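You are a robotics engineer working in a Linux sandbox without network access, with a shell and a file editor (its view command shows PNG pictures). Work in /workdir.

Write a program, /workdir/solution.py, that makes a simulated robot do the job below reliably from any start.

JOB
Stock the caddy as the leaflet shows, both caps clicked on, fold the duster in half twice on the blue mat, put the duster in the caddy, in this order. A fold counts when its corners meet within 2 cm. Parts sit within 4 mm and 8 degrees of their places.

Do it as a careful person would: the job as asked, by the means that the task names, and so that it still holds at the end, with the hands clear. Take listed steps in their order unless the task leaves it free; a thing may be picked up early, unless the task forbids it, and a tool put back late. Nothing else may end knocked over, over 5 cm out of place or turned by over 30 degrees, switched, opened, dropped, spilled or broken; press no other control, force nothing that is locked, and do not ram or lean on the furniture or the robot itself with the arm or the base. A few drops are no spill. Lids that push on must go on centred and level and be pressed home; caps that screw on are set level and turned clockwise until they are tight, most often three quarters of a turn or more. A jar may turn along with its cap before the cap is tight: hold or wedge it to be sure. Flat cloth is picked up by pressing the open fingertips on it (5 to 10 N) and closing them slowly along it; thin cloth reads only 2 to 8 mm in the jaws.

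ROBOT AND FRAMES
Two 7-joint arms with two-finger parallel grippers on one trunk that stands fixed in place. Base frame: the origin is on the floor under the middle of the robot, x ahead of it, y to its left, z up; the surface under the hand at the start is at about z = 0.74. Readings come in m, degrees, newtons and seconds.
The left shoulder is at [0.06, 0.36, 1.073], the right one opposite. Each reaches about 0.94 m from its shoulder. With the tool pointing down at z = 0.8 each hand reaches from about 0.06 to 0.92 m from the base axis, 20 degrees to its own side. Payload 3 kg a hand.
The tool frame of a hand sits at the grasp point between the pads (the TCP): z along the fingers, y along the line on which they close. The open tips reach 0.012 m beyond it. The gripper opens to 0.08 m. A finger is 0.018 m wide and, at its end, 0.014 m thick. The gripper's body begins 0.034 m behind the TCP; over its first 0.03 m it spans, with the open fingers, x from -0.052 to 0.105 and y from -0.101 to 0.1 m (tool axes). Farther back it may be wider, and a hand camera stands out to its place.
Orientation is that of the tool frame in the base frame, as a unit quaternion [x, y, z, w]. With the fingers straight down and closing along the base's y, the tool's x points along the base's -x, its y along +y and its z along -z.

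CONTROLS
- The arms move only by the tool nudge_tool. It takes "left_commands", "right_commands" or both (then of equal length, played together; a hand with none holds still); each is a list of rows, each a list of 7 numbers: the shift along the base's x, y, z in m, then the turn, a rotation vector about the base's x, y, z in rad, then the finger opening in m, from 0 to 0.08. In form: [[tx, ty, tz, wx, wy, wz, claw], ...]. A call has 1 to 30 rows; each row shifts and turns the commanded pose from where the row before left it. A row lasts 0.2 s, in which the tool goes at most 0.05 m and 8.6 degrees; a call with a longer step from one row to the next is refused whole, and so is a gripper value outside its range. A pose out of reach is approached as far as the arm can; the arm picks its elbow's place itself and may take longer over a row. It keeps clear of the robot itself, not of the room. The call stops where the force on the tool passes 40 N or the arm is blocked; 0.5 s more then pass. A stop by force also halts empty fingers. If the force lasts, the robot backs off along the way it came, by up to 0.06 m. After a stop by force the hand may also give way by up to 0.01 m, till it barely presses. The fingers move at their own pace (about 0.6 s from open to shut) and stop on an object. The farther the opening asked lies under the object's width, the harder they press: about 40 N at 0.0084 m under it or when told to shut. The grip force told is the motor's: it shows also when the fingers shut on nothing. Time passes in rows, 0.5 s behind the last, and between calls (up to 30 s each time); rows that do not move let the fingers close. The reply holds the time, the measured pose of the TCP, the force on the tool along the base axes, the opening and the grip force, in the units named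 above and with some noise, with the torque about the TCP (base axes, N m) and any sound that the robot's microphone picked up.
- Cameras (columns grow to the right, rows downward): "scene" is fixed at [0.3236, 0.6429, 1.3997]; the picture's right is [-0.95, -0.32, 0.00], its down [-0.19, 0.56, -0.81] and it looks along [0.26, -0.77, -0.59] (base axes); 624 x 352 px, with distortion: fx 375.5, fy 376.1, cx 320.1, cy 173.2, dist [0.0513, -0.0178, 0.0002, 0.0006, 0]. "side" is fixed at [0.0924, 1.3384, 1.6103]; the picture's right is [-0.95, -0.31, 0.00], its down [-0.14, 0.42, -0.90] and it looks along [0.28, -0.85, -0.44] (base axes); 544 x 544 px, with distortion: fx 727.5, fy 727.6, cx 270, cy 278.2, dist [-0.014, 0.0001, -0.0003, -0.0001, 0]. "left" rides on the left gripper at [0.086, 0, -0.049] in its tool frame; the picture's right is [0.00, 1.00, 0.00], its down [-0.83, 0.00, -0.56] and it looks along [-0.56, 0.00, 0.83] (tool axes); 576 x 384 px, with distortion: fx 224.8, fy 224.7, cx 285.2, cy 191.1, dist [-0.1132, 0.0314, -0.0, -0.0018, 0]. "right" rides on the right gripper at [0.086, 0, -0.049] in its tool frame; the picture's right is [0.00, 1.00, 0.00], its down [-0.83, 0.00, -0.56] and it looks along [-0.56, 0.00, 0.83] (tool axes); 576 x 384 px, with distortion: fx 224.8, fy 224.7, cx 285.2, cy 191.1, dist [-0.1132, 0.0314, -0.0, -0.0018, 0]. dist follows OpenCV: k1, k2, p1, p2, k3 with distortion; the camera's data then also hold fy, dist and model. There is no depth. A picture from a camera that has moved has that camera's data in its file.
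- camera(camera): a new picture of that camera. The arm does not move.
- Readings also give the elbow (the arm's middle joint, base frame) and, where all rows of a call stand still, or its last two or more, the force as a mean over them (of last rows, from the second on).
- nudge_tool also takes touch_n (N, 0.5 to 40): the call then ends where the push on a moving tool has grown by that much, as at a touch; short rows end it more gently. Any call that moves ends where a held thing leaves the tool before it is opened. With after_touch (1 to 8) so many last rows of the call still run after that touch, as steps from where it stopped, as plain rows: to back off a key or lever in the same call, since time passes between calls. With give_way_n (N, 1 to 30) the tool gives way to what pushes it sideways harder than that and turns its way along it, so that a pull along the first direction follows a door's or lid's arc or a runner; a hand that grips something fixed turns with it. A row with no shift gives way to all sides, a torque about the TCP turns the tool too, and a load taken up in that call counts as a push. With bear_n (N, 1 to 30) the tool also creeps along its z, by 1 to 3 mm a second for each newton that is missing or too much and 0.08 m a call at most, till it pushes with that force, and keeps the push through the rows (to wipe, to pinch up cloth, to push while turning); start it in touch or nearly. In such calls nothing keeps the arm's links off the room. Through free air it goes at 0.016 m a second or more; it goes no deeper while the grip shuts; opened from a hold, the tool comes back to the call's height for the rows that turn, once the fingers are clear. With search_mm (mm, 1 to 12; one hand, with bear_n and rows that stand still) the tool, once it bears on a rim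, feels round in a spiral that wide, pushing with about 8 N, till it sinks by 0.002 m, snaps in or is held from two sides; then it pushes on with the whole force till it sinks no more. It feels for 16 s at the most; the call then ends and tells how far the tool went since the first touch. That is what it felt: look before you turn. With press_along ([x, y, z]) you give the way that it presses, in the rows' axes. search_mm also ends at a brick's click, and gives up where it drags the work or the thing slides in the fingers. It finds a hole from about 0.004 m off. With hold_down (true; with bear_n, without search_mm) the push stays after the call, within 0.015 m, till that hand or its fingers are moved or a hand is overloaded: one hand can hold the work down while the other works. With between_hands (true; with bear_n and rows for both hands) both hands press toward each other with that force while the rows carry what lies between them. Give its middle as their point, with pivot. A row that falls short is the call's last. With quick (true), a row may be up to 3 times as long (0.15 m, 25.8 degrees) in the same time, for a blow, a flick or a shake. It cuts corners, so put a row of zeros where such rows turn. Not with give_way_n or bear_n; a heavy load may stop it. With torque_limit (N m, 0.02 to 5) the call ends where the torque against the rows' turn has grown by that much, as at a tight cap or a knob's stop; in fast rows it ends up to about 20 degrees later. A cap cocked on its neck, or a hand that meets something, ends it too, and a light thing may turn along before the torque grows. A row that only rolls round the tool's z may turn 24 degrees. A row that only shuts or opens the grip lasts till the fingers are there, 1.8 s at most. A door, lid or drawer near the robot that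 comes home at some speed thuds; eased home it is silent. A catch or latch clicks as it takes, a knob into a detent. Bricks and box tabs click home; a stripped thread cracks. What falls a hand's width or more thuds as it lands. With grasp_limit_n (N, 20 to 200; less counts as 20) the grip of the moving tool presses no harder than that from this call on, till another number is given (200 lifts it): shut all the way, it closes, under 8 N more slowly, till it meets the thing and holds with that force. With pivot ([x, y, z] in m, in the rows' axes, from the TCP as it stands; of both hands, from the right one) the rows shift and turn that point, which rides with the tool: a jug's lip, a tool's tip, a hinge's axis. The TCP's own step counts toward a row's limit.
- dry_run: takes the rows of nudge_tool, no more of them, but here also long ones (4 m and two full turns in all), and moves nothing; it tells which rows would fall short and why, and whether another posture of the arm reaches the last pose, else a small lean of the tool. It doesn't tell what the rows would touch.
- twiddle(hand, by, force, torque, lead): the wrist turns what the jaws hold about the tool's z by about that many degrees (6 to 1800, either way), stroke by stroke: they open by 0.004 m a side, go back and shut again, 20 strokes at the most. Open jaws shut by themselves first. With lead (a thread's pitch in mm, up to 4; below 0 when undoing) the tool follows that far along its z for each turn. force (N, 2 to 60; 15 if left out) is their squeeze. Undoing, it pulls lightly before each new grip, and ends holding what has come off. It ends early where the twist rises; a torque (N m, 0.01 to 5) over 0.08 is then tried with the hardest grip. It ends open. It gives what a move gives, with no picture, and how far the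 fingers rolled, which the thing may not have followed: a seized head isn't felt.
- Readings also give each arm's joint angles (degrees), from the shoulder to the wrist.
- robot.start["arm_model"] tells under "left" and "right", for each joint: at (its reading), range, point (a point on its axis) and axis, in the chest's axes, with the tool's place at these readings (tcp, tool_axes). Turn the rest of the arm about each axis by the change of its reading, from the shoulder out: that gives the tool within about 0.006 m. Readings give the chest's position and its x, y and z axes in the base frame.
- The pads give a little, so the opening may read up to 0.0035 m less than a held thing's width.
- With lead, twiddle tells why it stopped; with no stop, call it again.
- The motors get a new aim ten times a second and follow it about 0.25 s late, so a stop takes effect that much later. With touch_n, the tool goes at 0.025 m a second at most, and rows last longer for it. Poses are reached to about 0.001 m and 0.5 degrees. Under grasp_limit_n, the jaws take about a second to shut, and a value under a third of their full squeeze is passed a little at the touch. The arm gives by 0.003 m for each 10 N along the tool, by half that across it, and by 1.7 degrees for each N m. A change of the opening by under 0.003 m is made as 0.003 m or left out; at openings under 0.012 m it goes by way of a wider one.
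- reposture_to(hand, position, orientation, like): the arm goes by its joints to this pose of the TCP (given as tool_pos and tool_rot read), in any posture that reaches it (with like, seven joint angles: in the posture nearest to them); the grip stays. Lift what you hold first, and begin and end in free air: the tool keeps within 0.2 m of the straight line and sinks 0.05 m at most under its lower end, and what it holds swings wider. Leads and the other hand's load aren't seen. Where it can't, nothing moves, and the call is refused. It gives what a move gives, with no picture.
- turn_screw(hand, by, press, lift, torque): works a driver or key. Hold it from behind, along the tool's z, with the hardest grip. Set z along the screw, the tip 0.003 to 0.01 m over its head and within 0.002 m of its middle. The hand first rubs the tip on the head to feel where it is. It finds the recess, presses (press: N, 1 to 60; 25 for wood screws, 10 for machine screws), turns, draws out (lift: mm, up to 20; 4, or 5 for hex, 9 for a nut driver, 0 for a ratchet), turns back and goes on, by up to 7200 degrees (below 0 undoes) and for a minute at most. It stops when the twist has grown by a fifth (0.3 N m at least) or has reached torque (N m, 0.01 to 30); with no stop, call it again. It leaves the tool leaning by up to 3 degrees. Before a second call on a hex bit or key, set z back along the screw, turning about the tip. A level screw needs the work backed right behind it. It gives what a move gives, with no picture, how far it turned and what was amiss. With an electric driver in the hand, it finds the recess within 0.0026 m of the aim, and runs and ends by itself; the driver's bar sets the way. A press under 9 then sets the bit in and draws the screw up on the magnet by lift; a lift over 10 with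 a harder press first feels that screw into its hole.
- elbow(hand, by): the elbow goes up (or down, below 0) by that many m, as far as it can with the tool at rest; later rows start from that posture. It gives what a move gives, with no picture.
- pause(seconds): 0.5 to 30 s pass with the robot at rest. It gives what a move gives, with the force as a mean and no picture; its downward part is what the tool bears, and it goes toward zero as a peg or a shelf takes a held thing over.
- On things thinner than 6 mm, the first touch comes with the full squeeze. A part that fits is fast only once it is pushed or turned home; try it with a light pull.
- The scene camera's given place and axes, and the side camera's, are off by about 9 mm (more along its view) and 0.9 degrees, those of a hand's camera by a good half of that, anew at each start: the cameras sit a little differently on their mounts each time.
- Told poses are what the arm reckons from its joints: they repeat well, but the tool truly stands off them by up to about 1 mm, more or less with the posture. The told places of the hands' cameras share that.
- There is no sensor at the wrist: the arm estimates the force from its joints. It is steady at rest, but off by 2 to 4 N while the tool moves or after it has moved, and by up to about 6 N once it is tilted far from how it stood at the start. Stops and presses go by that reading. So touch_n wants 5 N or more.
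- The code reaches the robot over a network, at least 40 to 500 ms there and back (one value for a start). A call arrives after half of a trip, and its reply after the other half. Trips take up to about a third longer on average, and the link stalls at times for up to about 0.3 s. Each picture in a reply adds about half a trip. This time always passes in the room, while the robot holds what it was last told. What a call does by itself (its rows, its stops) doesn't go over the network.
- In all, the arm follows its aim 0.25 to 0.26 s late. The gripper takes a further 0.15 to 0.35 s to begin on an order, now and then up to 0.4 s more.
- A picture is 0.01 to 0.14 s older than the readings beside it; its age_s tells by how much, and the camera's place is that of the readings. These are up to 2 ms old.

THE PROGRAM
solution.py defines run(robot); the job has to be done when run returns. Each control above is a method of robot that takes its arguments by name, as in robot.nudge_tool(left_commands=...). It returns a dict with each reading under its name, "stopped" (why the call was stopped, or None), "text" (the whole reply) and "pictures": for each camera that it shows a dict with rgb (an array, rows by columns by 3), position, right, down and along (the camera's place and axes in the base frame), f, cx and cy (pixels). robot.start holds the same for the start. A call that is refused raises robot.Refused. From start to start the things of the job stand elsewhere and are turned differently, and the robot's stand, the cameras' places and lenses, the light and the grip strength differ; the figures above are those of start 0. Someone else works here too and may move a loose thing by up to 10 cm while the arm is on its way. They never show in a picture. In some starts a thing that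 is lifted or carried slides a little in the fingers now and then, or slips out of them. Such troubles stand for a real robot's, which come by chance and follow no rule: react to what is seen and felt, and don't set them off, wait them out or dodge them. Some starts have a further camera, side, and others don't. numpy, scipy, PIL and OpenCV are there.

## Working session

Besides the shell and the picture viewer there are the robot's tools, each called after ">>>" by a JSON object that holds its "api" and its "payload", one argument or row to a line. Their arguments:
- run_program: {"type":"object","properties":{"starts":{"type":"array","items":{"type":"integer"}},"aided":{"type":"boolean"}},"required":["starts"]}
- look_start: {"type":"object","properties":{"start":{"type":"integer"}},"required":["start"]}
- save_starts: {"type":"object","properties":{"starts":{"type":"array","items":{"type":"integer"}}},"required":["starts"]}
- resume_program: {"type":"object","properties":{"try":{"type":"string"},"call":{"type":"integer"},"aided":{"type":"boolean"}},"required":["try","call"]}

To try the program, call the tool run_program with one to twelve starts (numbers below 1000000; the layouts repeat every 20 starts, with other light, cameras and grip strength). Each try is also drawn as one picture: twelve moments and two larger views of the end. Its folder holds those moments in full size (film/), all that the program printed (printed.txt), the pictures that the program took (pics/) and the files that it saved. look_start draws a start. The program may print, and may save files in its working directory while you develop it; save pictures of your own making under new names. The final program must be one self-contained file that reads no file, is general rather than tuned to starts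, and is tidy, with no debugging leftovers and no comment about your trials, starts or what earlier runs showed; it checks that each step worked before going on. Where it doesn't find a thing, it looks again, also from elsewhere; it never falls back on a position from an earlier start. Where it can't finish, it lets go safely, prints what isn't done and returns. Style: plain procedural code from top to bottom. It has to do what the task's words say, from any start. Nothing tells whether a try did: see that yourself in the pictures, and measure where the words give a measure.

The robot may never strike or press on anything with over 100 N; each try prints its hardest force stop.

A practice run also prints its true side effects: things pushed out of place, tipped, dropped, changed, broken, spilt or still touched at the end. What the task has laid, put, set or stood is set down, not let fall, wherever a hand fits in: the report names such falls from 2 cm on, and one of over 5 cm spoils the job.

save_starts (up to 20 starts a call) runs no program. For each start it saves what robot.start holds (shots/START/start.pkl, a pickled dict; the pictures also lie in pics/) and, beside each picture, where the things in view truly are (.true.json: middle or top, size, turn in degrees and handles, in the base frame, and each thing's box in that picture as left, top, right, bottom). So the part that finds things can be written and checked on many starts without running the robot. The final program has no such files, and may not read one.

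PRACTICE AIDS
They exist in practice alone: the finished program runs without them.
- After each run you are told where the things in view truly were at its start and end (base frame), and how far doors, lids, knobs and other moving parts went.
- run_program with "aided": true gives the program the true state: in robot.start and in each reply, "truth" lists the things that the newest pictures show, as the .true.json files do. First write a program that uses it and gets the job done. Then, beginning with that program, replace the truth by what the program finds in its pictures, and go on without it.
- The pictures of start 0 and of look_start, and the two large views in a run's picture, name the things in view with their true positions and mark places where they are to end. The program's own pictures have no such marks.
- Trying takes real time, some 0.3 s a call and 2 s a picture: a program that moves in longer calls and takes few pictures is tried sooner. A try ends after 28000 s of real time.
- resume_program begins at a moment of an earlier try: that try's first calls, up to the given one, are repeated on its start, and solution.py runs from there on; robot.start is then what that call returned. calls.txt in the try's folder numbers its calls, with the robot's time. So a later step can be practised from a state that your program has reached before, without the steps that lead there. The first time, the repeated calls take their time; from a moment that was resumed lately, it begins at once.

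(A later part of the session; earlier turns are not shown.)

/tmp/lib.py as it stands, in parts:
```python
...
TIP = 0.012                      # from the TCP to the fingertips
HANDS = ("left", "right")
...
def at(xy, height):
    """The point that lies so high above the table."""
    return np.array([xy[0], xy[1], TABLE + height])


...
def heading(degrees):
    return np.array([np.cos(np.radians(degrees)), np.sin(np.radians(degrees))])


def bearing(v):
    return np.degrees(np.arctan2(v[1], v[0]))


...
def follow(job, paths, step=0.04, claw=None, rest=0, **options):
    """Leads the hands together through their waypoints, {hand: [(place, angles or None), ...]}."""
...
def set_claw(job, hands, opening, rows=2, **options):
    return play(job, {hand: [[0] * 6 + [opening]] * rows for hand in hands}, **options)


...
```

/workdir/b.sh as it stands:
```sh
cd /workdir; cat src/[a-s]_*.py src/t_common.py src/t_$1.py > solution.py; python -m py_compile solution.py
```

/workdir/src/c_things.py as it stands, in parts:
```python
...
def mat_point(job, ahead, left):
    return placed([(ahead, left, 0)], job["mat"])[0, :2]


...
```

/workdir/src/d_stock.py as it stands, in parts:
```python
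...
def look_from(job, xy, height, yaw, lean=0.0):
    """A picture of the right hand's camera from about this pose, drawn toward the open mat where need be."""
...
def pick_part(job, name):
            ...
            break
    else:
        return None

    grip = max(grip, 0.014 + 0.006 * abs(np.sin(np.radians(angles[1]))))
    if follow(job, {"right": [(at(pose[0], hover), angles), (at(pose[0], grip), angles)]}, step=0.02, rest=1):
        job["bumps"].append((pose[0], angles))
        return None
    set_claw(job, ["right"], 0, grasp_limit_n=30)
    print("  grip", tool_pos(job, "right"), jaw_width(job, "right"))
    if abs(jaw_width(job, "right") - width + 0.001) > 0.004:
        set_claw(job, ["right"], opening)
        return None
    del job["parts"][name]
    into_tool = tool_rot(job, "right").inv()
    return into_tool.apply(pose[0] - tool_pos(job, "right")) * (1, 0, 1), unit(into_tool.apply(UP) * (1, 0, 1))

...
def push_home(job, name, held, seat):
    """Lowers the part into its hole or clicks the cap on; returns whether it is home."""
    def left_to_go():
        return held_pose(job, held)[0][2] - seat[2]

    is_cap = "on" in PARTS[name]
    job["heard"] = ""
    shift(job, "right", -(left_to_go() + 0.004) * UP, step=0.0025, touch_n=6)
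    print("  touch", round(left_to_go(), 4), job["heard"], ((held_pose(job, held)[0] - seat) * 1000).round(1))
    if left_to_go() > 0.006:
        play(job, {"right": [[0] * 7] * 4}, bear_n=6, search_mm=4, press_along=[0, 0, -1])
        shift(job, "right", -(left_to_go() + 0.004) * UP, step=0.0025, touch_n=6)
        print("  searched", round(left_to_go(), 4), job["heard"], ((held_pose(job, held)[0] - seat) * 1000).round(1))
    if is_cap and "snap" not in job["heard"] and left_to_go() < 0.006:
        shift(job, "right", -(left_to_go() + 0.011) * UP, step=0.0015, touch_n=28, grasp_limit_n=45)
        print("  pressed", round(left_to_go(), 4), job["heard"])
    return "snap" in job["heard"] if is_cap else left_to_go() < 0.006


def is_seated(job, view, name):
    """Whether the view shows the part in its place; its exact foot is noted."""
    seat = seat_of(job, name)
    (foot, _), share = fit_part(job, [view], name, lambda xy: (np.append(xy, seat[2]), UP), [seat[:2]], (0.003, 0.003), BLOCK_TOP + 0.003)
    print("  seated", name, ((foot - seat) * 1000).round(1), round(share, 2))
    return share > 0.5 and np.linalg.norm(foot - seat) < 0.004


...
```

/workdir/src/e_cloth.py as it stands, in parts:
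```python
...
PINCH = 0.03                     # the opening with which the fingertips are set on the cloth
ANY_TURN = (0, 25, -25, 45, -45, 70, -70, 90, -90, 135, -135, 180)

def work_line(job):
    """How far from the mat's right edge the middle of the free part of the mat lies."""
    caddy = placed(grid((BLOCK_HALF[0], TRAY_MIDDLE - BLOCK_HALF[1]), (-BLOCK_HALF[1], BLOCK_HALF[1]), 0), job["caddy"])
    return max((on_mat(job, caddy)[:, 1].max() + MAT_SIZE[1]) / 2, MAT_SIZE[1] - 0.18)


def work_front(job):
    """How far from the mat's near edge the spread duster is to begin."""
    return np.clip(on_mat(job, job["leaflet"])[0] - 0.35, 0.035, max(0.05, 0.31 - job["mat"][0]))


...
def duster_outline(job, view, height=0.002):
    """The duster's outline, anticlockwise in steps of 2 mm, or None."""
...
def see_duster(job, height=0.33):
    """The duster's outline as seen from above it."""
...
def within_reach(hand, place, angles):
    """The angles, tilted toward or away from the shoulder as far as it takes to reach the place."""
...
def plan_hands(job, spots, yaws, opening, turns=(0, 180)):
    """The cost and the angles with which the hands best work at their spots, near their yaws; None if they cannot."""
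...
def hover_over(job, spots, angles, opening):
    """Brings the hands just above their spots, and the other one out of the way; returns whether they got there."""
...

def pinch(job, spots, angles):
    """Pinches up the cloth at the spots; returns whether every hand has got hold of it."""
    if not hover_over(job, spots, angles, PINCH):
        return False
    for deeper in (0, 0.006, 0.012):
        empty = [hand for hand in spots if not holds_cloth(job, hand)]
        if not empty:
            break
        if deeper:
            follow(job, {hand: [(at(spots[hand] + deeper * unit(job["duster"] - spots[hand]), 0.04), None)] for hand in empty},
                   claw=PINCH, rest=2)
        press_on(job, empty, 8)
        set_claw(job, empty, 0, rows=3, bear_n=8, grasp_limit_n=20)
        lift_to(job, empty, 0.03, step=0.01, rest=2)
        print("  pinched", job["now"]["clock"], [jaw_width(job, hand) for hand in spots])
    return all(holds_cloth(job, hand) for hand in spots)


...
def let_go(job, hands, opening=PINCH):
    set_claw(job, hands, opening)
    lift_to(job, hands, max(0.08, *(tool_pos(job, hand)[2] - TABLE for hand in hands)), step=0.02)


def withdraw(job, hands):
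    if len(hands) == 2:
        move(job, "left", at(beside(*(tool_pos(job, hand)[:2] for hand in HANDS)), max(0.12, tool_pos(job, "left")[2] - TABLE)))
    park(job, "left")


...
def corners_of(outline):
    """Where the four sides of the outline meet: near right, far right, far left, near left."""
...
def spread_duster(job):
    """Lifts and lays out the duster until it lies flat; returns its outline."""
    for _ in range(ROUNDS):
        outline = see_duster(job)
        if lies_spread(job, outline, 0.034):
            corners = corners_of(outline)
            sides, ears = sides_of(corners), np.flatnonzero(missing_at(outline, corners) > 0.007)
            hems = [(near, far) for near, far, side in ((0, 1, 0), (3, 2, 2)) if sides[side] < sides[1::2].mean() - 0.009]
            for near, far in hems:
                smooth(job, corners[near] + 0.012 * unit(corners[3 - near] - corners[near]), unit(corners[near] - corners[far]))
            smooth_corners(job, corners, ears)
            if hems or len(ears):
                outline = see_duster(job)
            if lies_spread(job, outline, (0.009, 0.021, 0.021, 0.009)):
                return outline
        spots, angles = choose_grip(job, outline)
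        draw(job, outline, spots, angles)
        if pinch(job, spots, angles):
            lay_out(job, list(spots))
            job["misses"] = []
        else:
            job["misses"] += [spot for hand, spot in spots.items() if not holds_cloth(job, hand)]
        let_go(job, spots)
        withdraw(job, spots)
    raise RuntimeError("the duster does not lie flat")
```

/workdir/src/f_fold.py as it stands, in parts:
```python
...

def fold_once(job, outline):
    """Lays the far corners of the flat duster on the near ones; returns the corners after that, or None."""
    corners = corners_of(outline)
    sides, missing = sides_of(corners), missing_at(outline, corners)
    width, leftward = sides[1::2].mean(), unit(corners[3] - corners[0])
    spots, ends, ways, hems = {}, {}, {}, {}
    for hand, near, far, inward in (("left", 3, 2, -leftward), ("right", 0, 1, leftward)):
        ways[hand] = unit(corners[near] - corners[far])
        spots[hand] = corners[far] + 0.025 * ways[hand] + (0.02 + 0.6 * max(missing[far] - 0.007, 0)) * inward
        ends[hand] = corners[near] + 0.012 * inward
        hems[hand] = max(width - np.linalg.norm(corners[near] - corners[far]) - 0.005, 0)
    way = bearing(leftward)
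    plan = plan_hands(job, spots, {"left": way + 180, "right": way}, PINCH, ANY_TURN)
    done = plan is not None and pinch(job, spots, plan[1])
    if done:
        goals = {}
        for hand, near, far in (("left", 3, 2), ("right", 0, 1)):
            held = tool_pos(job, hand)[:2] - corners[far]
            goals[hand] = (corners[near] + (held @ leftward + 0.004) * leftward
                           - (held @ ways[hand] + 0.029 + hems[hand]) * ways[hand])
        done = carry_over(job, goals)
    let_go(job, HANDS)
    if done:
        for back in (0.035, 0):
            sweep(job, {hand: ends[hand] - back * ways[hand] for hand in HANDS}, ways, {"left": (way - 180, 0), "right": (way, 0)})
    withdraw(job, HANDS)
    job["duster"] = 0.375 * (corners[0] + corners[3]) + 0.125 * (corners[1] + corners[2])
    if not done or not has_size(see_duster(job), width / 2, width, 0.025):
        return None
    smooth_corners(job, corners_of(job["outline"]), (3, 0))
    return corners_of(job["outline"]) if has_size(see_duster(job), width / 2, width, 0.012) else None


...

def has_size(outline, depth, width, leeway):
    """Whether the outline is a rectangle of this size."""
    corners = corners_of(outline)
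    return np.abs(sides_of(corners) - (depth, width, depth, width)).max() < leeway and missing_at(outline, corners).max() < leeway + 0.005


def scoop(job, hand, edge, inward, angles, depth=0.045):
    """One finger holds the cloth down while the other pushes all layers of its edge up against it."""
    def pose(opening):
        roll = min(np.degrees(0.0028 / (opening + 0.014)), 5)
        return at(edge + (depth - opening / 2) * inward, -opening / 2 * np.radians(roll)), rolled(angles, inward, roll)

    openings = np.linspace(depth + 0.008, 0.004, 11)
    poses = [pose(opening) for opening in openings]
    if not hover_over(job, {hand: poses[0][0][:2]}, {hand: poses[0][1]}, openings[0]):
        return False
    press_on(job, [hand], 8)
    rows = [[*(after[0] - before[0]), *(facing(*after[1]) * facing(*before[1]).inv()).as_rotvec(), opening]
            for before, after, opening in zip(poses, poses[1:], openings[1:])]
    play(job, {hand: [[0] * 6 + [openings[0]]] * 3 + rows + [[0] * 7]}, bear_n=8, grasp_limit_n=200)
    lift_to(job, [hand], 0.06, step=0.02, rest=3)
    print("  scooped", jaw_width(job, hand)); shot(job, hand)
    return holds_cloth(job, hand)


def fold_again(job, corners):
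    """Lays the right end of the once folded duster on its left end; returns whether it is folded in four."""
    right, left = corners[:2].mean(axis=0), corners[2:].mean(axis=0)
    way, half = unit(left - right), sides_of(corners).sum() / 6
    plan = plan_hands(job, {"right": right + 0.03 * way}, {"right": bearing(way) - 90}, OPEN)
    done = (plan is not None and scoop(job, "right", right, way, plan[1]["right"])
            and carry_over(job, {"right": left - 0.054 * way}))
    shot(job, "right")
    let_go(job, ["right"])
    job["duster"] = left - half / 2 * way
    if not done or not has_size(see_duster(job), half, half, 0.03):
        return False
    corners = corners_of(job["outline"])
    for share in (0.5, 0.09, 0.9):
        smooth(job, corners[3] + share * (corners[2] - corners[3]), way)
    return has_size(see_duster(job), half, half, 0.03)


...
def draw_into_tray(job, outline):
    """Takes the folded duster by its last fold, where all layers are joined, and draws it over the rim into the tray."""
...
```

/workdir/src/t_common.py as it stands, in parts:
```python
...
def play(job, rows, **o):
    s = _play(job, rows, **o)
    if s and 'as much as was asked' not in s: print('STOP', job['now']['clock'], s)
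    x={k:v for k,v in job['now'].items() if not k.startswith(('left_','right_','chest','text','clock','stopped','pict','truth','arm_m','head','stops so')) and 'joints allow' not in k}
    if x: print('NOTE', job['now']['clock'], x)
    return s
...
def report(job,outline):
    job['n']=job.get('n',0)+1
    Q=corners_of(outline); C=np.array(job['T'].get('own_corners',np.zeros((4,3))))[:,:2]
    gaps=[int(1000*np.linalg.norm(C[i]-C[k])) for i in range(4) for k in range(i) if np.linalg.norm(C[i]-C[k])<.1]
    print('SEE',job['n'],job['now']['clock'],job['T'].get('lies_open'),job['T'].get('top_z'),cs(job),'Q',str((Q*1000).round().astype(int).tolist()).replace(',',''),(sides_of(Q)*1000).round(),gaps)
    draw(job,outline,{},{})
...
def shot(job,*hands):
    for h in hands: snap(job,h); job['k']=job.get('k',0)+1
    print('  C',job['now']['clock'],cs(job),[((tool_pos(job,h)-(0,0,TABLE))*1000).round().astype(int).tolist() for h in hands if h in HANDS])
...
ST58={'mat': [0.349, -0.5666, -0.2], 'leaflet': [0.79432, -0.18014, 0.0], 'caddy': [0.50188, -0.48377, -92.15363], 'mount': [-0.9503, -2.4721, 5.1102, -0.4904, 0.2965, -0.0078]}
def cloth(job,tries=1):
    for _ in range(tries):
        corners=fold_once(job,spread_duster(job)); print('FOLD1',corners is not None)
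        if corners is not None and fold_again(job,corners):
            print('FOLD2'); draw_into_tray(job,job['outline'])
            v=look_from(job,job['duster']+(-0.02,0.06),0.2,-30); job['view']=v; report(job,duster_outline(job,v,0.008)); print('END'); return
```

View /workdir/v/a.png

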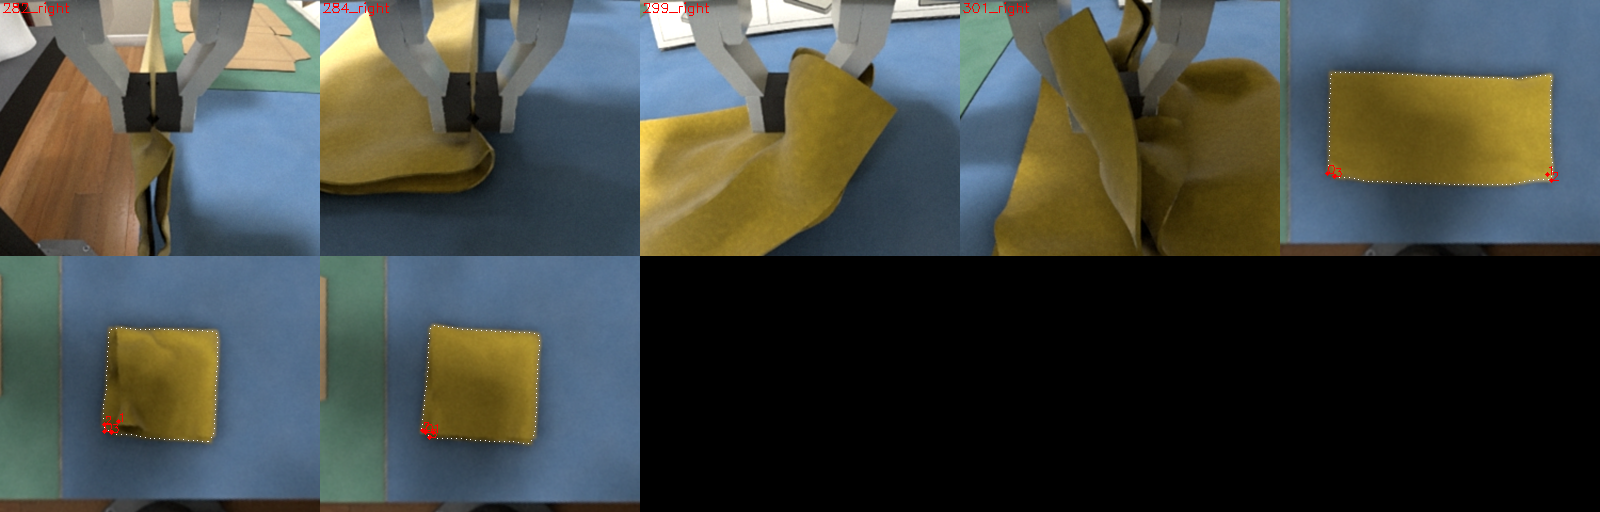

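```bash
cd /workdir && python - <<'E'
import re
def sub(f,a,b):
    s=open(f).read(); assert s.count(a)==1,(f,a,s.count(a)); open(f,'w').write(s.replace(a,b))
d='src/d_stock.py'
sub(d,"step=0.0015, touch_n=28, grasp_limit_n=45)","step=0.0015, touch_n=28)")
sub(d,'set_claw(job, ["right"], 0, grasp_limit_n=30)','set_claw(job, ["right"], 0, grasp_limit_n=24 if "on" in part else 30)')
sub(d,"return share > 0.5 and np.linalg.norm(foot - seat) < 0.004","return share > 0.5 and np.linalg.norm(foot - seat) < 0.008")
e='src/e_cloth.py'
sub(e,'''def pinch(job, spots, angles):''','''def pinch(job, spots, angles, opening):''')
sub(e,'''if not hover_over(job, spots, angles, PINCH):''','''if not hover_over(job, spots, angles, opening):''')
sub(e,'''claw=PINCH, rest=2)''','''claw=opening + deeper, rest=2)''')
sub(e,'''        set_claw(job, empty, 0, rows=3, bear_n=8, grasp_limit_n=20)
''','''        closing = [[0] * 6 + [width] for width in np.linspace(opening + deeper, 0, 6)[1:]]
        play(job, {hand: closing for hand in empty}, bear_n=8, grasp_limit_n=200)
''')
sub(e,"if pinch(job, spots, angles):","if pinch(job, spots, angles, PINCH):")
f='src/f_fold.py'
s=open(f).read()
a=s.index('def fold_once'); b=s.index('def has_size')
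s=s[:a]+'''def fold_once(job, outline):
    """Lifts the flat duster by its middle line and lays it down doubled; returns whether it is folded in half."""
    corners = corners_of(outline)
    right, left = corners[:2].mean(axis=0), corners[2:].mean(axis=0)
    width, way = np.linalg.norm(left - right), bearing(left - right)
    spots = {hand: end + 0.02 * side * heading(way) + 0.002 * heading(way + 90) for hand, end, side in (("left", left, -1), ("right", right, 1))}
    plan = plan_hands(job, spots, {"left": way + 180, "right": way}, WIDE_PINCH, (0, 15, -15))
    done = plan is not None and pinch(job, spots, plan[1], WIDE_PINCH)
    if done:
        front, line, hanging = work_front(job), work_line(job), (width - WIDE_PINCH) / 2 + TIP
        paths = {}
        for hand, side in (("left", 1), ("right", -1)):
            angles = plan[1][hand] + (job["mat"][2] + 90 - way, 0, 0)
            places = [at(mat_point(job, front + ahead, line + side * (width / 2 - 0.02)), height)
                      for ahead, height in ((-0.01, 0.16), (0.0, hanging), (0.085, hanging - 0.04), (0.15, 0.028))]
            paths[hand] = [(at(spots[hand], 0.16), None)] + [(place, within_reach(hand, place, angles)) for place in places]
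        follow(job, {hand: path[:2] for hand, path in paths.items()}, step=0.02, rest=4)
        shot(job, "right")
        follow(job, {hand: path[2:] for hand, path in paths.items()}, step=0.015)
        job["duster"] = mat_point(job, front + 0.11, line)
    let_go(job, HANDS)
    withdraw(job, HANDS)
    return done and has_size(see_duster(job), width / 2, width, 0.012)


'''+s[b:]
s=s.replace('''def fold_again(job, corners):
    """Lays the right end of the once folded duster on its left end; returns whether it is folded in four."""
''','''def fold_again(job, outline):
    """Lays the right end of the once folded duster on its left end; returns whether it is folded in four."""
    corners = corners_of(outline)
''').replace('''; shot(job, hand)''','')
open(f,'w').write(s)
sub(e,"ANY_TURN =","WIDE_PINCH = 0.044\nANY_TURN =")
t='src/t_common.py'
s=open(t).read()
s=s[:s.index('def cloth(')]+'''def cloth(job,tries=3,need=2):
    for _ in range(tries):
        ok=fold_once(job,spread_duster(job)); print('FOLD1',ok)
        if ok and fold_again(job,job['outline']):
            print('FOLD2'); need-=1
            if need>0 and _<tries-1: continue
            draw_into_tray(job,job['outline'])
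            v=look_from(job,job['duster']+(-0.02,0.06),0.2,-30); job['view']=v; report(job,duster_outline(job,v,0.008)); print('END'); return
'''
open(t,'w').write(s)
E
cat > ed.py <<'E'
def sub(f,a,b):
    f='/workdir/src/'+{'a':'a_motion','b':'b_vision','c':'c_things','d':'d_stock','e':'e_cloth','f':'f_fold','g':'g_run','t':'t_common'}.get(f,f)+'.py'
    s=open(f).read(); assert s.count(a)==1,(f,a,s.count(a)); open(f,'w').write(s.replace(a,b))
def fun(f,name,new):
    """replace top-level function `name` by new text"""
    import re
    f='/workdir/src/'+{'a':'a_motion','b':'b_vision','c':'c_things','d':'d_stock','e':'e_cloth','f':'f_fold','g':'g_run','t':'t_common'}.get(f,f)+'.py'
    s=open(f).read(); a=s.index('def '+name+'(' if s.startswith('def '+name+'(') else '\ndef '+name+'(')+1
    m=re.search(r'\n+(?=[^\s])',s[a:]); b=a+m.start() if m else len(s)
    new=new.strip('\n')
    s=s[:a]+new+(s[b:] or '\n') if new else s[:a]+s[b:].lstrip('\n')
    open(f,'w').write(s)
E
sh b.sh all
```

```text
(no output)
```

>>> {"api": "run_program", "payload": {
  "starts": [21,32,36,37,62,70],
  "aided": true
}}

```text
start 21: the program ran to its end; ended at 1408 s after 519 calls; force stops 1, the hardest at 40 N; side effects: none; picture: runs/031_start21/film.png
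truly, at the start (base frame, m): screen spray middle [0.753, -0.2, 0.788], turned -52.0 degrees; swab tube middle [0.622, -0.233, 0.775], turned 135.0 degrees; dusting brush middle [0.793, -0.371, 0.777], turned 138.0 degrees; key cleaner middle [0.768, -0.295, 0.78], turned -116.0 degrees; spray cap middle [0.69, -0.203, 0.753], turned 39.0 degrees; tube cap middle [0.583, -0.135, 0.748], turned 86.0 degrees; duster middle [0.605, 0.035, 0.766], its own corners [[0.566, 0.007, 0.741], [0.628, -0.037, 0.741], [0.588, -0.048, 0.756], [0.628, 0.112, 0.741]], 17% lying open; blue mat top [0.747, -0.157, 0.74], turned -90.0 degrees; caddy top [0.542, -0.386, 0.744], turned -90.0 degrees; caddy middle [0.574, -0.386, 0.752], turned -90.0 degrees; postal box lid flap middle [0.602, 0.3, 0.741], turned to 0.0 degrees (shut 90.0, open 0.0); postal box right lid wing middle [0.49, 0.394, 0.741], turned to 0.0 degrees (shut 90.0, open 0.0); keyboard middle [0.29, -0.708, 1.044], turned -180.0 degrees; postal box lid middle [0.602, 0.397, 0.741], turned to 0.0 degrees (shut 90.0, open 0.0); postal box left lid wing middle [0.714, 0.394, 0.741], turned to 0.0 degrees (shut 90.0, open 0.0); caddy leaflet middle [0.924, -0.058, 0.873], turned -98.0 degrees
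truly, at the end (base frame, m): screen spray middle [0.665, -0.321, 0.792], turned -54.0 degrees; swab tube middle [0.667, -0.37, 0.779], turned 137.0 degrees; dusting brush middle [0.667, -0.415, 0.781], turned 160.0 degrees; key cleaner middle [0.667, -0.457, 0.784], turned -108.0 degrees; spray cap middle [0.665, -0.321, 0.831], turned 36.0 degrees; tube cap middle [0.667, -0.37, 0.815], turned 90.0 degrees; duster middle [0.538, -0.391, 0.75], its own corners [[0.48, -0.324, 0.752], [0.485, -0.324, 0.763], [0.479, -0.338, 0.758], [0.482, -0.325, 0.745]], 25% lying open; blue mat top [0.747, -0.157, 0.74], turned -90.0 degrees; caddy top [0.542, -0.385, 0.744], turned -90.0 degrees; caddy middle [0.574, -0.385, 0.752], turned -90.0 degrees; postal box right lid wing middle [0.49, 0.394, 0.741], turned to 0.0 degrees (shut 90.0, open 0.0); postal box right back ear middle [0.48, 0.5, 0.741], turned to 0.0 degrees (shut 90.0, open 0.0); postal box lid middle [0.602, 0.397, 0.741], turned to 0.0 degrees (shut 90.0, open 0.0); postal box back wall middle [0.602, 0.499, 0.741], turned to -0.0 degrees (shut 90.0, open 0.0); postal box lid flap middle [0.602, 0.3, 0.741], turned to 0.0 degrees (shut 90.0, open 0.0); postal box middle [0.602, 0.607, 0.741], turned -180.0 degrees
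truly, parts that move: postal box lid flap turns from 90 (shut) to 0 (open) degrees: 0 at the start, 0 to 0 on the way, 0 at the end; postal box right lid wing turns from 90 (shut) to 0 (open) degrees: 0 at the start, 0 to 0 on the way, 0 at the end; postal box lid turns from 90 (shut) to 0 (open) degrees: 0 at the start, 0 to 0 on the way, 0 at the end; postal box left lid wing turns from 90 (shut) to 0 (open) degrees: 0 at the start, 0 to 0 on the way, 0 at the end; postal box right back ear turns from 90 (shut) to 0 (open) degrees: 0 at the start, 0 to 0 on the way, 0 at the end; postal box back wall turns from 90 (shut) to 0 (open) degrees: -0 at the start, -0 to -0 on the way, -0 at the end; postal box right side turns from 90 (shut) to 0 (open) degrees: 0 at the start, 0 to 0 on the way, 0 at the end; postal box left back ear turns from 90 (shut) to 0 (open) degrees: 0 at the start, 0 to 0 on the way, 0 at the end

start 32: the program ran to its end; ended at 923 s after 397 calls; force stops 0; side effects: none; picture: runs/031_start32/film.png
truly, at the start (base frame, m): screen spray middle [0.782, -0.19, 0.788], turned 114.0 degrees; swab tube middle [0.744, -0.261, 0.775], turned 0.0 degrees; dusting brush middle [0.618, -0.209, 0.777], turned -145.0 degrees; key cleaner middle [0.692, -0.209, 0.78], turned -97.0 degrees; spray cap middle [0.57, -0.254, 0.753], turned 174.0 degrees; tube cap middle [0.556, -0.19, 0.748], turned 156.0 degrees; duster middle [0.58, -0.037, 0.766], its own corners [[0.546, -0.063, 0.741], [0.614, -0.098, 0.741], [0.587, -0.128, 0.741], [0.601, 0.038, 0.741]], 16% lying open; blue mat top [0.747, -0.158, 0.74], turned -90.0 degrees; caddy top [0.542, -0.386, 0.744], turned -90.0 degrees; caddy middle [0.574, -0.386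, 0.752], turned -90.0 degrees; postal box lid flap middle [0.602, 0.3, 0.741], turned to 0.0 degrees (shut 90.0, open 0.0); keyboard middle [0.29, -0.708, 1.044], turned 180.0 degrees; postal box left lid wing middle [0.714, 0.394, 0.741], turned to 0.0 degrees (shut 90.0, open 0.0); postal box lid middle [0.602, 0.397, 0.741], turned to 0.0 degrees (shut 90.0, open 0.0)
truly, at the end (base frame, m): screen spray middle [0.667, -0.32, 0.792], turned 112.0 degrees; swab tube middle [0.667, -0.37, 0.779], turned 61.0 degrees; dusting brush middle [0.666, -0.415, 0.781], turned -15.0 degrees; key cleaner middle [0.666, -0.457, 0.784], turned -67.0 degrees; spray cap middle [0.667, -0.32, 0.831], turned -177.0 degrees; tube cap middle [0.667, -0.37, 0.815], turned -17.0 degrees; duster middle [0.538, -0.381, 0.748], its own corners [[0.463, -0.326, 0.754], [0.489, -0.306, 0.746], [0.485, -0.305, 0.747], [0.489, -0.305, 0.757]], 27% lying open; blue mat top [0.747, -0.158, 0.74], turned -90.0 degrees; caddy top [0.542, -0.386, 0.744], turned -90.0 degrees; caddy middle [0.574, -0.386, 0.752], turned -90.0 degrees; postal box right lid wing middle [0.49, 0.394, 0.741], turned to 0.0 degrees (shut 90.0, open 0.0); postal box right back ear middle [0.48, 0.5, 0.741], turned to 0.0 degrees (shut 90.0, open 0.0); postal box lid middle [0.602, 0.397, 0.741], turned to 0.0 degrees (shut 90.0, open 0.0); postal box back wall middle [0.602, 0.499, 0.741], turned to -0.0 degrees (shut 90.0, open 0.0); postal box right side middle [0.48, 0.607, 0.741], turned to 0.0 degrees (shut 90.0, open 0.0); postal box lid flap middle [0.602, 0.3, 0.741], turned to 0.0 degrees (shut 90.0, open 0.0)
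truly, parts that move: postal box lid flap turns from 90 (shut) to 0 (open) degrees: 0 at the start, 0 to 0 on the way, 0 at the end; postal box left lid wing turns from 90 (shut) to 0 (open) degrees: 0 at the start, 0 to 0 on the way, 0 at the end; postal box lid turns from 90 (shut) to 0 (open) degrees: 0 at the start, 0 to 0 on the way, 0 at the end; postal box right lid wing turns from 90 (shut) to 0 (open) degrees: 0 at the start, 0 to 0 on the way, 0 at the end; postal box right back ear turns from 90 (shut) to 0 (open) degrees: 0 at the start, 0 to 0 on the way, 0 at the end; postal box back wall turns from 90 (shut) to 0 (open) degrees: -0 at the start, -0 to -0 on the way, -0 at the end; postal box right side turns from 90 (shut) to 0 (open) degrees: 0 at the start, 0 to 0 on the way, 0 at the end; postal box left back ear turns from 90 (shut) to 0 (open) degrees: 0 at the start, 0 to 0 on the way, 0 at the end

start 36: the program ran to its end; ended at 1103 s after 454 calls; force stops 0; side effects: none; picture: runs/031_start36/film.png
truly, at the start (base frame, m): screen spray middle [0.513, -0.295, 0.788], turned -2.0 degrees; swab tube middle [0.77, -0.458, 0.775], turned 111.0 degrees; dusting brush middle [0.805, -0.362, 0.777], turned 169.0 degrees; key cleaner middle [0.81, -0.315, 0.78], turned -90.0 degrees; spray cap middle [0.63, -0.261, 0.753], turned -147.0 degrees; tube cap middle [0.67, -0.211, 0.748], turned 10.0 degrees; duster middle [0.572, -0.108, 0.765], its own corners [[0.529, -0.119, 0.741], [0.587, -0.197, 0.741], [0.541, -0.183, 0.743], [0.59, -0.017, 0.742]], 17% lying open; blue mat top [0.747, -0.207, 0.74], turned -90.0 degrees; caddy top [0.542, -0.436, 0.744], turned -90.0 degrees; keyboard middle [0.29, -0.758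, 1.044], turned -180.0 degrees; caddy middle [0.574, -0.436, 0.752], turned -90.0 degrees; postal box lid flap middle [0.602, 0.25, 0.741], turned to 0.0 degrees (shut 90.0, open 0.0)
truly, at the end (base frame, m): screen spray middle [0.667, -0.369, 0.792], turned -11.0 degrees; swab tube middle [0.667, -0.42, 0.779], turned 106.0 degrees; dusting brush middle [0.666, -0.466, 0.781], turned -156.0 degrees; key cleaner middle [0.666, -0.507, 0.784], turned -55.0 degrees; spray cap middle [0.667, -0.369, 0.831], turned -150.0 degrees; tube cap middle [0.667, -0.42, 0.815], turned -8.0 degrees; duster middle [0.549, -0.435, 0.749], its own corners [[0.5, -0.361, 0.746], [0.496, -0.362, 0.745], [0.495, -0.36, 0.746], [0.483, -0.389, 0.746]], 26% lying open; blue mat top [0.747, -0.207, 0.74], turned -90.0 degrees; caddy top [0.542, -0.435, 0.744], turned -90.0 degrees; caddy middle [0.574, -0.435, 0.752], turned -90.0 degrees; postal box right lid wing middle [0.49, 0.344, 0.741], turned to 0.0 degrees (shut 90.0, open 0.0); postal box right back ear middle [0.48, 0.45, 0.741], turned to 0.0 degrees (shut 90.0, open 0.0); postal box lid middle [0.602, 0.347, 0.741], turned to 0.0 degrees (shut 90.0, open 0.0); postal box back wall middle [0.602, 0.449, 0.741], turned to -0.0 degrees (shut 90.0, open 0.0); postal box right side middle [0.48, 0.557, 0.741], turned to 0.0 degrees (shut 90.0, open 0.0); postal box lid flap middle [0.602, 0.25, 0.741], turned to 0.0 degrees (shut 90.0, open 0.0)
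truly, parts that move: postal box lid flap turns from 90 (shut) to 0 (open) degrees: 0 at the start, 0 to 0 on the way, 0 at the end; postal box right lid wing turns from 90 (shut) to 0 (open) degrees: 0 at the start, 0 to 0 on the way, 0 at the end; postal box right back ear turns from 90 (shut) to 0 (open) degrees: 0 at the start, 0 to 0 on the way, 0 at the end; postal box lid turns from 90 (shut) to 0 (open) degrees: 0 at the start, 0 to 0 on the way, 0 at the end; postal box back wall turns from 90 (shut) to 0 (open) degrees: -0 at the start, -0 to -0 on the way, -0 at the end; postal box right side turns from 90 (shut) to 0 (open) degrees: 0 at the start, 0 to 0 on the way, 0 at the end; postal box left lid wing turns from 90 (shut) to 0 (open) degrees: 0 at the start, 0 to 0 on the way, 0 at the end; postal box left back ear turns from 90 (shut) to 0 (open) degrees: 0 at the start, 0 to 0 on the way, 0 at the end

start 37: the program ran to its end; ended at 1468 s after 581 calls; force stops 0; side effects: none; picture: runs/031_start37/film.png
truly, at the start (base frame, m): screen spray middle [0.651, -0.17, 0.788], turned -22.0 degrees; swab tube middle [0.757, -0.409, 0.775], turned -101.0 degrees; dusting brush middle [0.788, -0.277, 0.777], turned -20.0 degrees; key cleaner middle [0.656, -0.252, 0.78], turned -58.0 degrees; spray cap middle [0.569, -0.129, 0.753], turned -162.0 degrees; tube cap middle [0.547, -0.082, 0.748], turned 89.0 degrees; duster middle [0.557, 0.035, 0.767], its own corners [[0.522, 0.03, 0.741], [0.553, -0.055, 0.741], [0.498, -0.026, 0.741], [0.591, 0.067, 0.747]], 17% lying open; blue mat top [0.747, -0.157, 0.74], turned -90.0 degrees; caddy top [0.542, -0.386, 0.744], turned -90.0 degrees; caddy middle [0.574, -0.386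, 0.752], turned -90.0 degrees; postal box lid flap middle [0.602, 0.3, 0.741], turned to 0.0 degrees (shut 90.0, open 0.0); keyboard middle [0.29, -0.708, 1.044], turned -180.0 degrees; postal box right lid wing middle [0.49, 0.394, 0.741], turned to 0.0 degrees (shut 90.0, open 0.0); postal box lid middle [0.602, 0.397, 0.741], turned to 0.0 degrees (shut 90.0, open 0.0)
truly, at the end (base frame, m): screen spray middle [0.666, -0.318, 0.792], turned -21.0 degrees; swab tube middle [0.667, -0.37, 0.779], turned -95.0 degrees; dusting brush middle [0.666, -0.415, 0.781], turned 6.0 degrees; key cleaner middle [0.667, -0.457, 0.784], turned -47.0 degrees; spray cap middle [0.666, -0.318, 0.831], turned -160.0 degrees; tube cap middle [0.667, -0.37, 0.815], turned 84.0 degrees; duster middle [0.547, -0.381, 0.748], its own corners [[0.486, -0.317, 0.756], [0.506, -0.323, 0.747], [0.489, -0.305, 0.749], [0.493, -0.306, 0.753]], 26% lying open; blue mat top [0.747, -0.157, 0.74], turned -90.0 degrees; caddy top [0.542, -0.385, 0.744], turned -90.0 degrees; caddy middle [0.574, -0.385, 0.752], turned -90.0 degrees; postal box right lid wing middle [0.49, 0.394, 0.741], turned to 0.0 degrees (shut 90.0, open 0.0); postal box right back ear middle [0.48, 0.5, 0.741], turned to 0.0 degrees (shut 90.0, open 0.0); postal box lid middle [0.602, 0.397, 0.741], turned to 0.0 degrees (shut 90.0, open 0.0); postal box back wall middle [0.602, 0.499, 0.741], turned to -0.0 degrees (shut 90.0, open 0.0); postal box right side middle [0.48, 0.607, 0.741], turned to 0.0 degrees (shut 90.0, open 0.0); postal box lid flap middle [0.602, 0.3, 0.741], turned to 0.0 degrees (shut 90.0, open 0.0)
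truly, parts that move: postal box lid flap turns from 90 (shut) to 0 (open) degrees: 0 at the start, 0 to 0 on the way, 0 at the end; postal box right lid wing turns from 90 (shut) to 0 (open) degrees: 0 at the start, 0 to 0 on the way, 0 at the end; postal box lid turns from 90 (shut) to 0 (open) degrees: 0 at the start, 0 to 0 on the way, 0 at the end; postal box right back ear turns from 90 (shut) to 0 (open) degrees: 0 at the start, 0 to 0 on the way, 0 at the end; postal box back wall turns from 90 (shut) to 0 (open) degrees: -0 at the start, -0 to -0 on the way, -0 at the end; postal box right side turns from 90 (shut) to 0 (open) degrees: 0 at the start, 0 to 0 on the way, 0 at the end; postal box left lid wing turns from 90 (shut) to 0 (open) degrees: 0 at the start, 0 to 0 on the way, 0 at the end; postal box left back ear turns from 90 (shut) to 0 (open) degrees: 0 at the start, 0 to 0 on the way, 0 at the end

start 62: the program ran to its end; ended at 1604 s after 682 calls; force stops 0; side effects: none; picture: runs/031_start62/film.png
truly, at the start (base frame, m): screen spray middle [0.645, -0.112, 0.788], turned -2.0 degrees; swab tube middle [0.859, -0.442, 0.775], turned -165.0 degrees; dusting brush middle [0.79, -0.149, 0.777], turned -145.0 degrees; key cleaner middle [0.836, -0.268, 0.78], turned -106.0 degrees; spray cap middle [0.564, -0.124, 0.753], turned -67.0 degrees; tube cap middle [0.682, -0.165, 0.748], turned -146.0 degrees; duster middle [0.65, 0.013, 0.765], its own corners [[0.609, 0.004, 0.741], [0.631, -0.064, 0.741], [0.585, -0.053, 0.741], [0.716, 0.047, 0.741]], 18% lying open; blue mat top [0.847, -0.158, 0.74], turned -90.0 degrees; caddy top [0.631, -0.347, 0.744], turned -130.0 degrees; caddy middle [0.655,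 -0.368, 0.752], turned -130.0 degrees; keyboard middle [0.39, -0.708, 1.044], turned 180.0 degrees; postal box lid flap middle [0.702, 0.3, 0.741], turned to 0.0 degrees (shut 90.0, open 0.0); postal box lid middle [0.702, 0.397, 0.741], turned to 0.0 degrees (shut 90.0, open 0.0); postal box right lid wing middle [0.59, 0.394, 0.741], turned to 0.0 degrees (shut 90.0, open 0.0); postal box left lid wing middle [0.814, 0.394, 0.741], turned to 0.0 degrees (shut 90.0, open 0.0)
truly, at the end (base frame, m): screen spray middle [0.769, -0.376, 0.792], turned -11.0 degrees; swab tube middle [0.737, -0.416, 0.779], turned -126.0 degrees; dusting brush middle [0.706, -0.451, 0.781], turned -169.0 degrees; key cleaner middle [0.679, -0.482, 0.784], turned 123.0 degrees; spray cap middle [0.769, -0.376, 0.831], turned -70.0 degrees; tube cap middle [0.737, -0.416, 0.815], turned -162.0 degrees; duster middle [0.622, -0.349, 0.753], its own corners [[0.627, -0.252, 0.745], [0.609, -0.283, 0.751], [0.608, -0.264, 0.745], [0.602, -0.264, 0.747]], 23% lying open; blue mat top [0.847, -0.158, 0.74], turned -90.0 degrees; caddy top [0.631, -0.347, 0.744], turned -130.0 degrees; caddy middle [0.655, -0.368, 0.752], turned -130.0 degrees; postal box right lid wing middle [0.59, 0.394, 0.741], turned to 0.0 degrees (shut 90.0, open 0.0); postal box right back ear middle [0.58, 0.5, 0.741], turned to 0.0 degrees (shut 90.0, open 0.0); postal box right side middle [0.58, 0.607, 0.741], turned to 0.0 degrees (shut 90.0, open 0.0); postal box lid middle [0.702, 0.397, 0.741], turned to 0.0 degrees (shut 90.0, open 0.0); postal box back wall middle [0.702, 0.499, 0.741], turned to -0.0 degrees (shut 90.0, open 0.0); postal box lid flap middle [0.702, 0.3, 0.741], turned to 0.0 degrees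 (shut 90.0, open 0.0)
truly, parts that move: postal box lid flap turns from 90 (shut) to 0 (open) degrees: 0 at the start, 0 to 0 on the way, 0 at the end; postal box lid turns from 90 (shut) to 0 (open) degrees: 0 at the start, 0 to 0 on the way, 0 at the end; postal box right lid wing turns from 90 (shut) to 0 (open) degrees: 0 at the start, 0 to 0 on the way, 0 at the end; postal box left lid wing turns from 90 (shut) to 0 (open) degrees: 0 at the start, 0 to 0 on the way, 0 at the end; postal box right back ear turns from 90 (shut) to 0 (open) degrees: 0 at the start, 0 to 0 on the way, 0 at the end; tool box lid turns from 0 (shut) to 105 (open) degrees: -0 at the start, -0 to -0 on the way, -0 at the end; postal box right side turns from 90 (shut) to 0 (open) degrees: 0 at the start, 0 to 0 on the way, 0 at the end; postal box back wall turns from 90 (shut) to 0 (open) degrees: -0 at the start, -0 to -0 on the way, -0 at the end

start 70: the program ran to its end; ended at 230 s after 96 calls; force stops 4, the hardest at 52 N; side effects: none; picture: runs/031_start70/film.png
truly, at the start (base frame, m): screen spray middle [0.81, -0.245, 0.788], turned 131.0 degrees; swab tube middle [0.861, -0.35, 0.775], turned -165.0 degrees; dusting brush middle [0.53, -0.099, 0.777], turned -66.0 degrees; key cleaner middle [0.77, -0.356, 0.78], turned -123.0 degrees; spray cap middle [0.778, -0.184, 0.753], turned -50.0 degrees; tube cap middle [0.596, -0.17, 0.748], turned 161.0 degrees; duster middle [0.604, -0.04, 0.76], its own corners [[0.568, -0.051, 0.741], [0.624, -0.114, 0.741], [0.566, -0.116, 0.792], [0.665, 0.081, 0.742]], 25% lying open; blue mat top [0.797, -0.157, 0.74], turned -90.0 degrees; caddy top [0.632, -0.313, 0.744], turned 173.0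 degrees; caddy middle [0.629, -0.345, 0.752], turned 173.0 degrees; postal box lid flap middle [0.652, 0.3, 0.741], turned to 0.0 degrees (shut 90.0, open 0.0); postal box right lid wing middle [0.54, 0.394, 0.741], turned to 0.0 degrees (shut 90.0, open 0.0); postal box lid middle [0.652, 0.397, 0.741], turned to 0.0 degrees (shut 90.0, open 0.0); keyboard middle [0.34, -0.708, 1.044], turned -180.0 degrees; postal box left lid wing middle [0.764, 0.394, 0.741], turned to 0.0 degrees (shut 90.0, open 0.0); postal box right back ear middle [0.53, 0.5, 0.741], turned to 0.0 degrees (shut 90.0, open 0.0)
truly, at the end (base frame, m): screen spray middle [0.667, -0.351, 0.759], turned 61.0 degrees; swab tube middle [0.861, -0.35, 0.775], turned -165.0 degrees; dusting brush middle [0.53, -0.099, 0.777], turned -66.0 degrees; key cleaner middle [0.77, -0.356, 0.78], turned -123.0 degrees; spray cap middle [0.701, -0.37, 0.759], turned -119.0 degrees; tube cap middle [0.596, -0.17, 0.748], turned 161.0 degrees; duster middle [0.604, -0.04, 0.76], its own corners [[0.568, -0.051, 0.741], [0.624, -0.114, 0.741], [0.566, -0.116, 0.792], [0.665, 0.081, 0.742]], 25% lying open; blue mat top [0.797, -0.157, 0.74], turned -90.0 degrees; caddy top [0.638, -0.314, 0.744], turned 174.0 degrees; caddy middle [0.635, -0.346, 0.752], turned 174.0 degrees; caddy leaflet middle [0.965, -0.08, 0.873], turned -90.0 degrees; postal box right lid wing middle [0.54, 0.394, 0.741], turned to 0.0 degrees (shut 90.0, open 0.0); postal box right back ear middle [0.53, 0.5, 0.741], turned to 0.0 degrees (shut 90.0, open 0.0); postal box lid flap middle [0.652, 0.3, 0.741], turned to 0.0 degrees (shut 90.0, open 0.0)
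truly, parts that move: postal box lid flap turns from 90 (shut) to 0 (open) degrees: 0 at the start, 0 to 0 on the way, 0 at the end; postal box right lid wing turns from 90 (shut) to 0 (open) degrees: 0 at the start, 0 to 0 on the way, 0 at the end; postal box lid turns from 90 (shut) to 0 (open) degrees: 0 at the start, 0 to 0 on the way, 0 at the end; postal box left lid wing turns from 90 (shut) to 0 (open) degrees: 0 at the start, 0 to 0 on the way, 0 at the end; postal box right back ear turns from 90 (shut) to 0 (open) degrees: 0 at the start, 0 to 0 on the way, 0 at the end; tool box lid turns from 0 (shut) to 105 (open) degrees: -0 at the start, -0 to -0 on the way, -0 at the end
```

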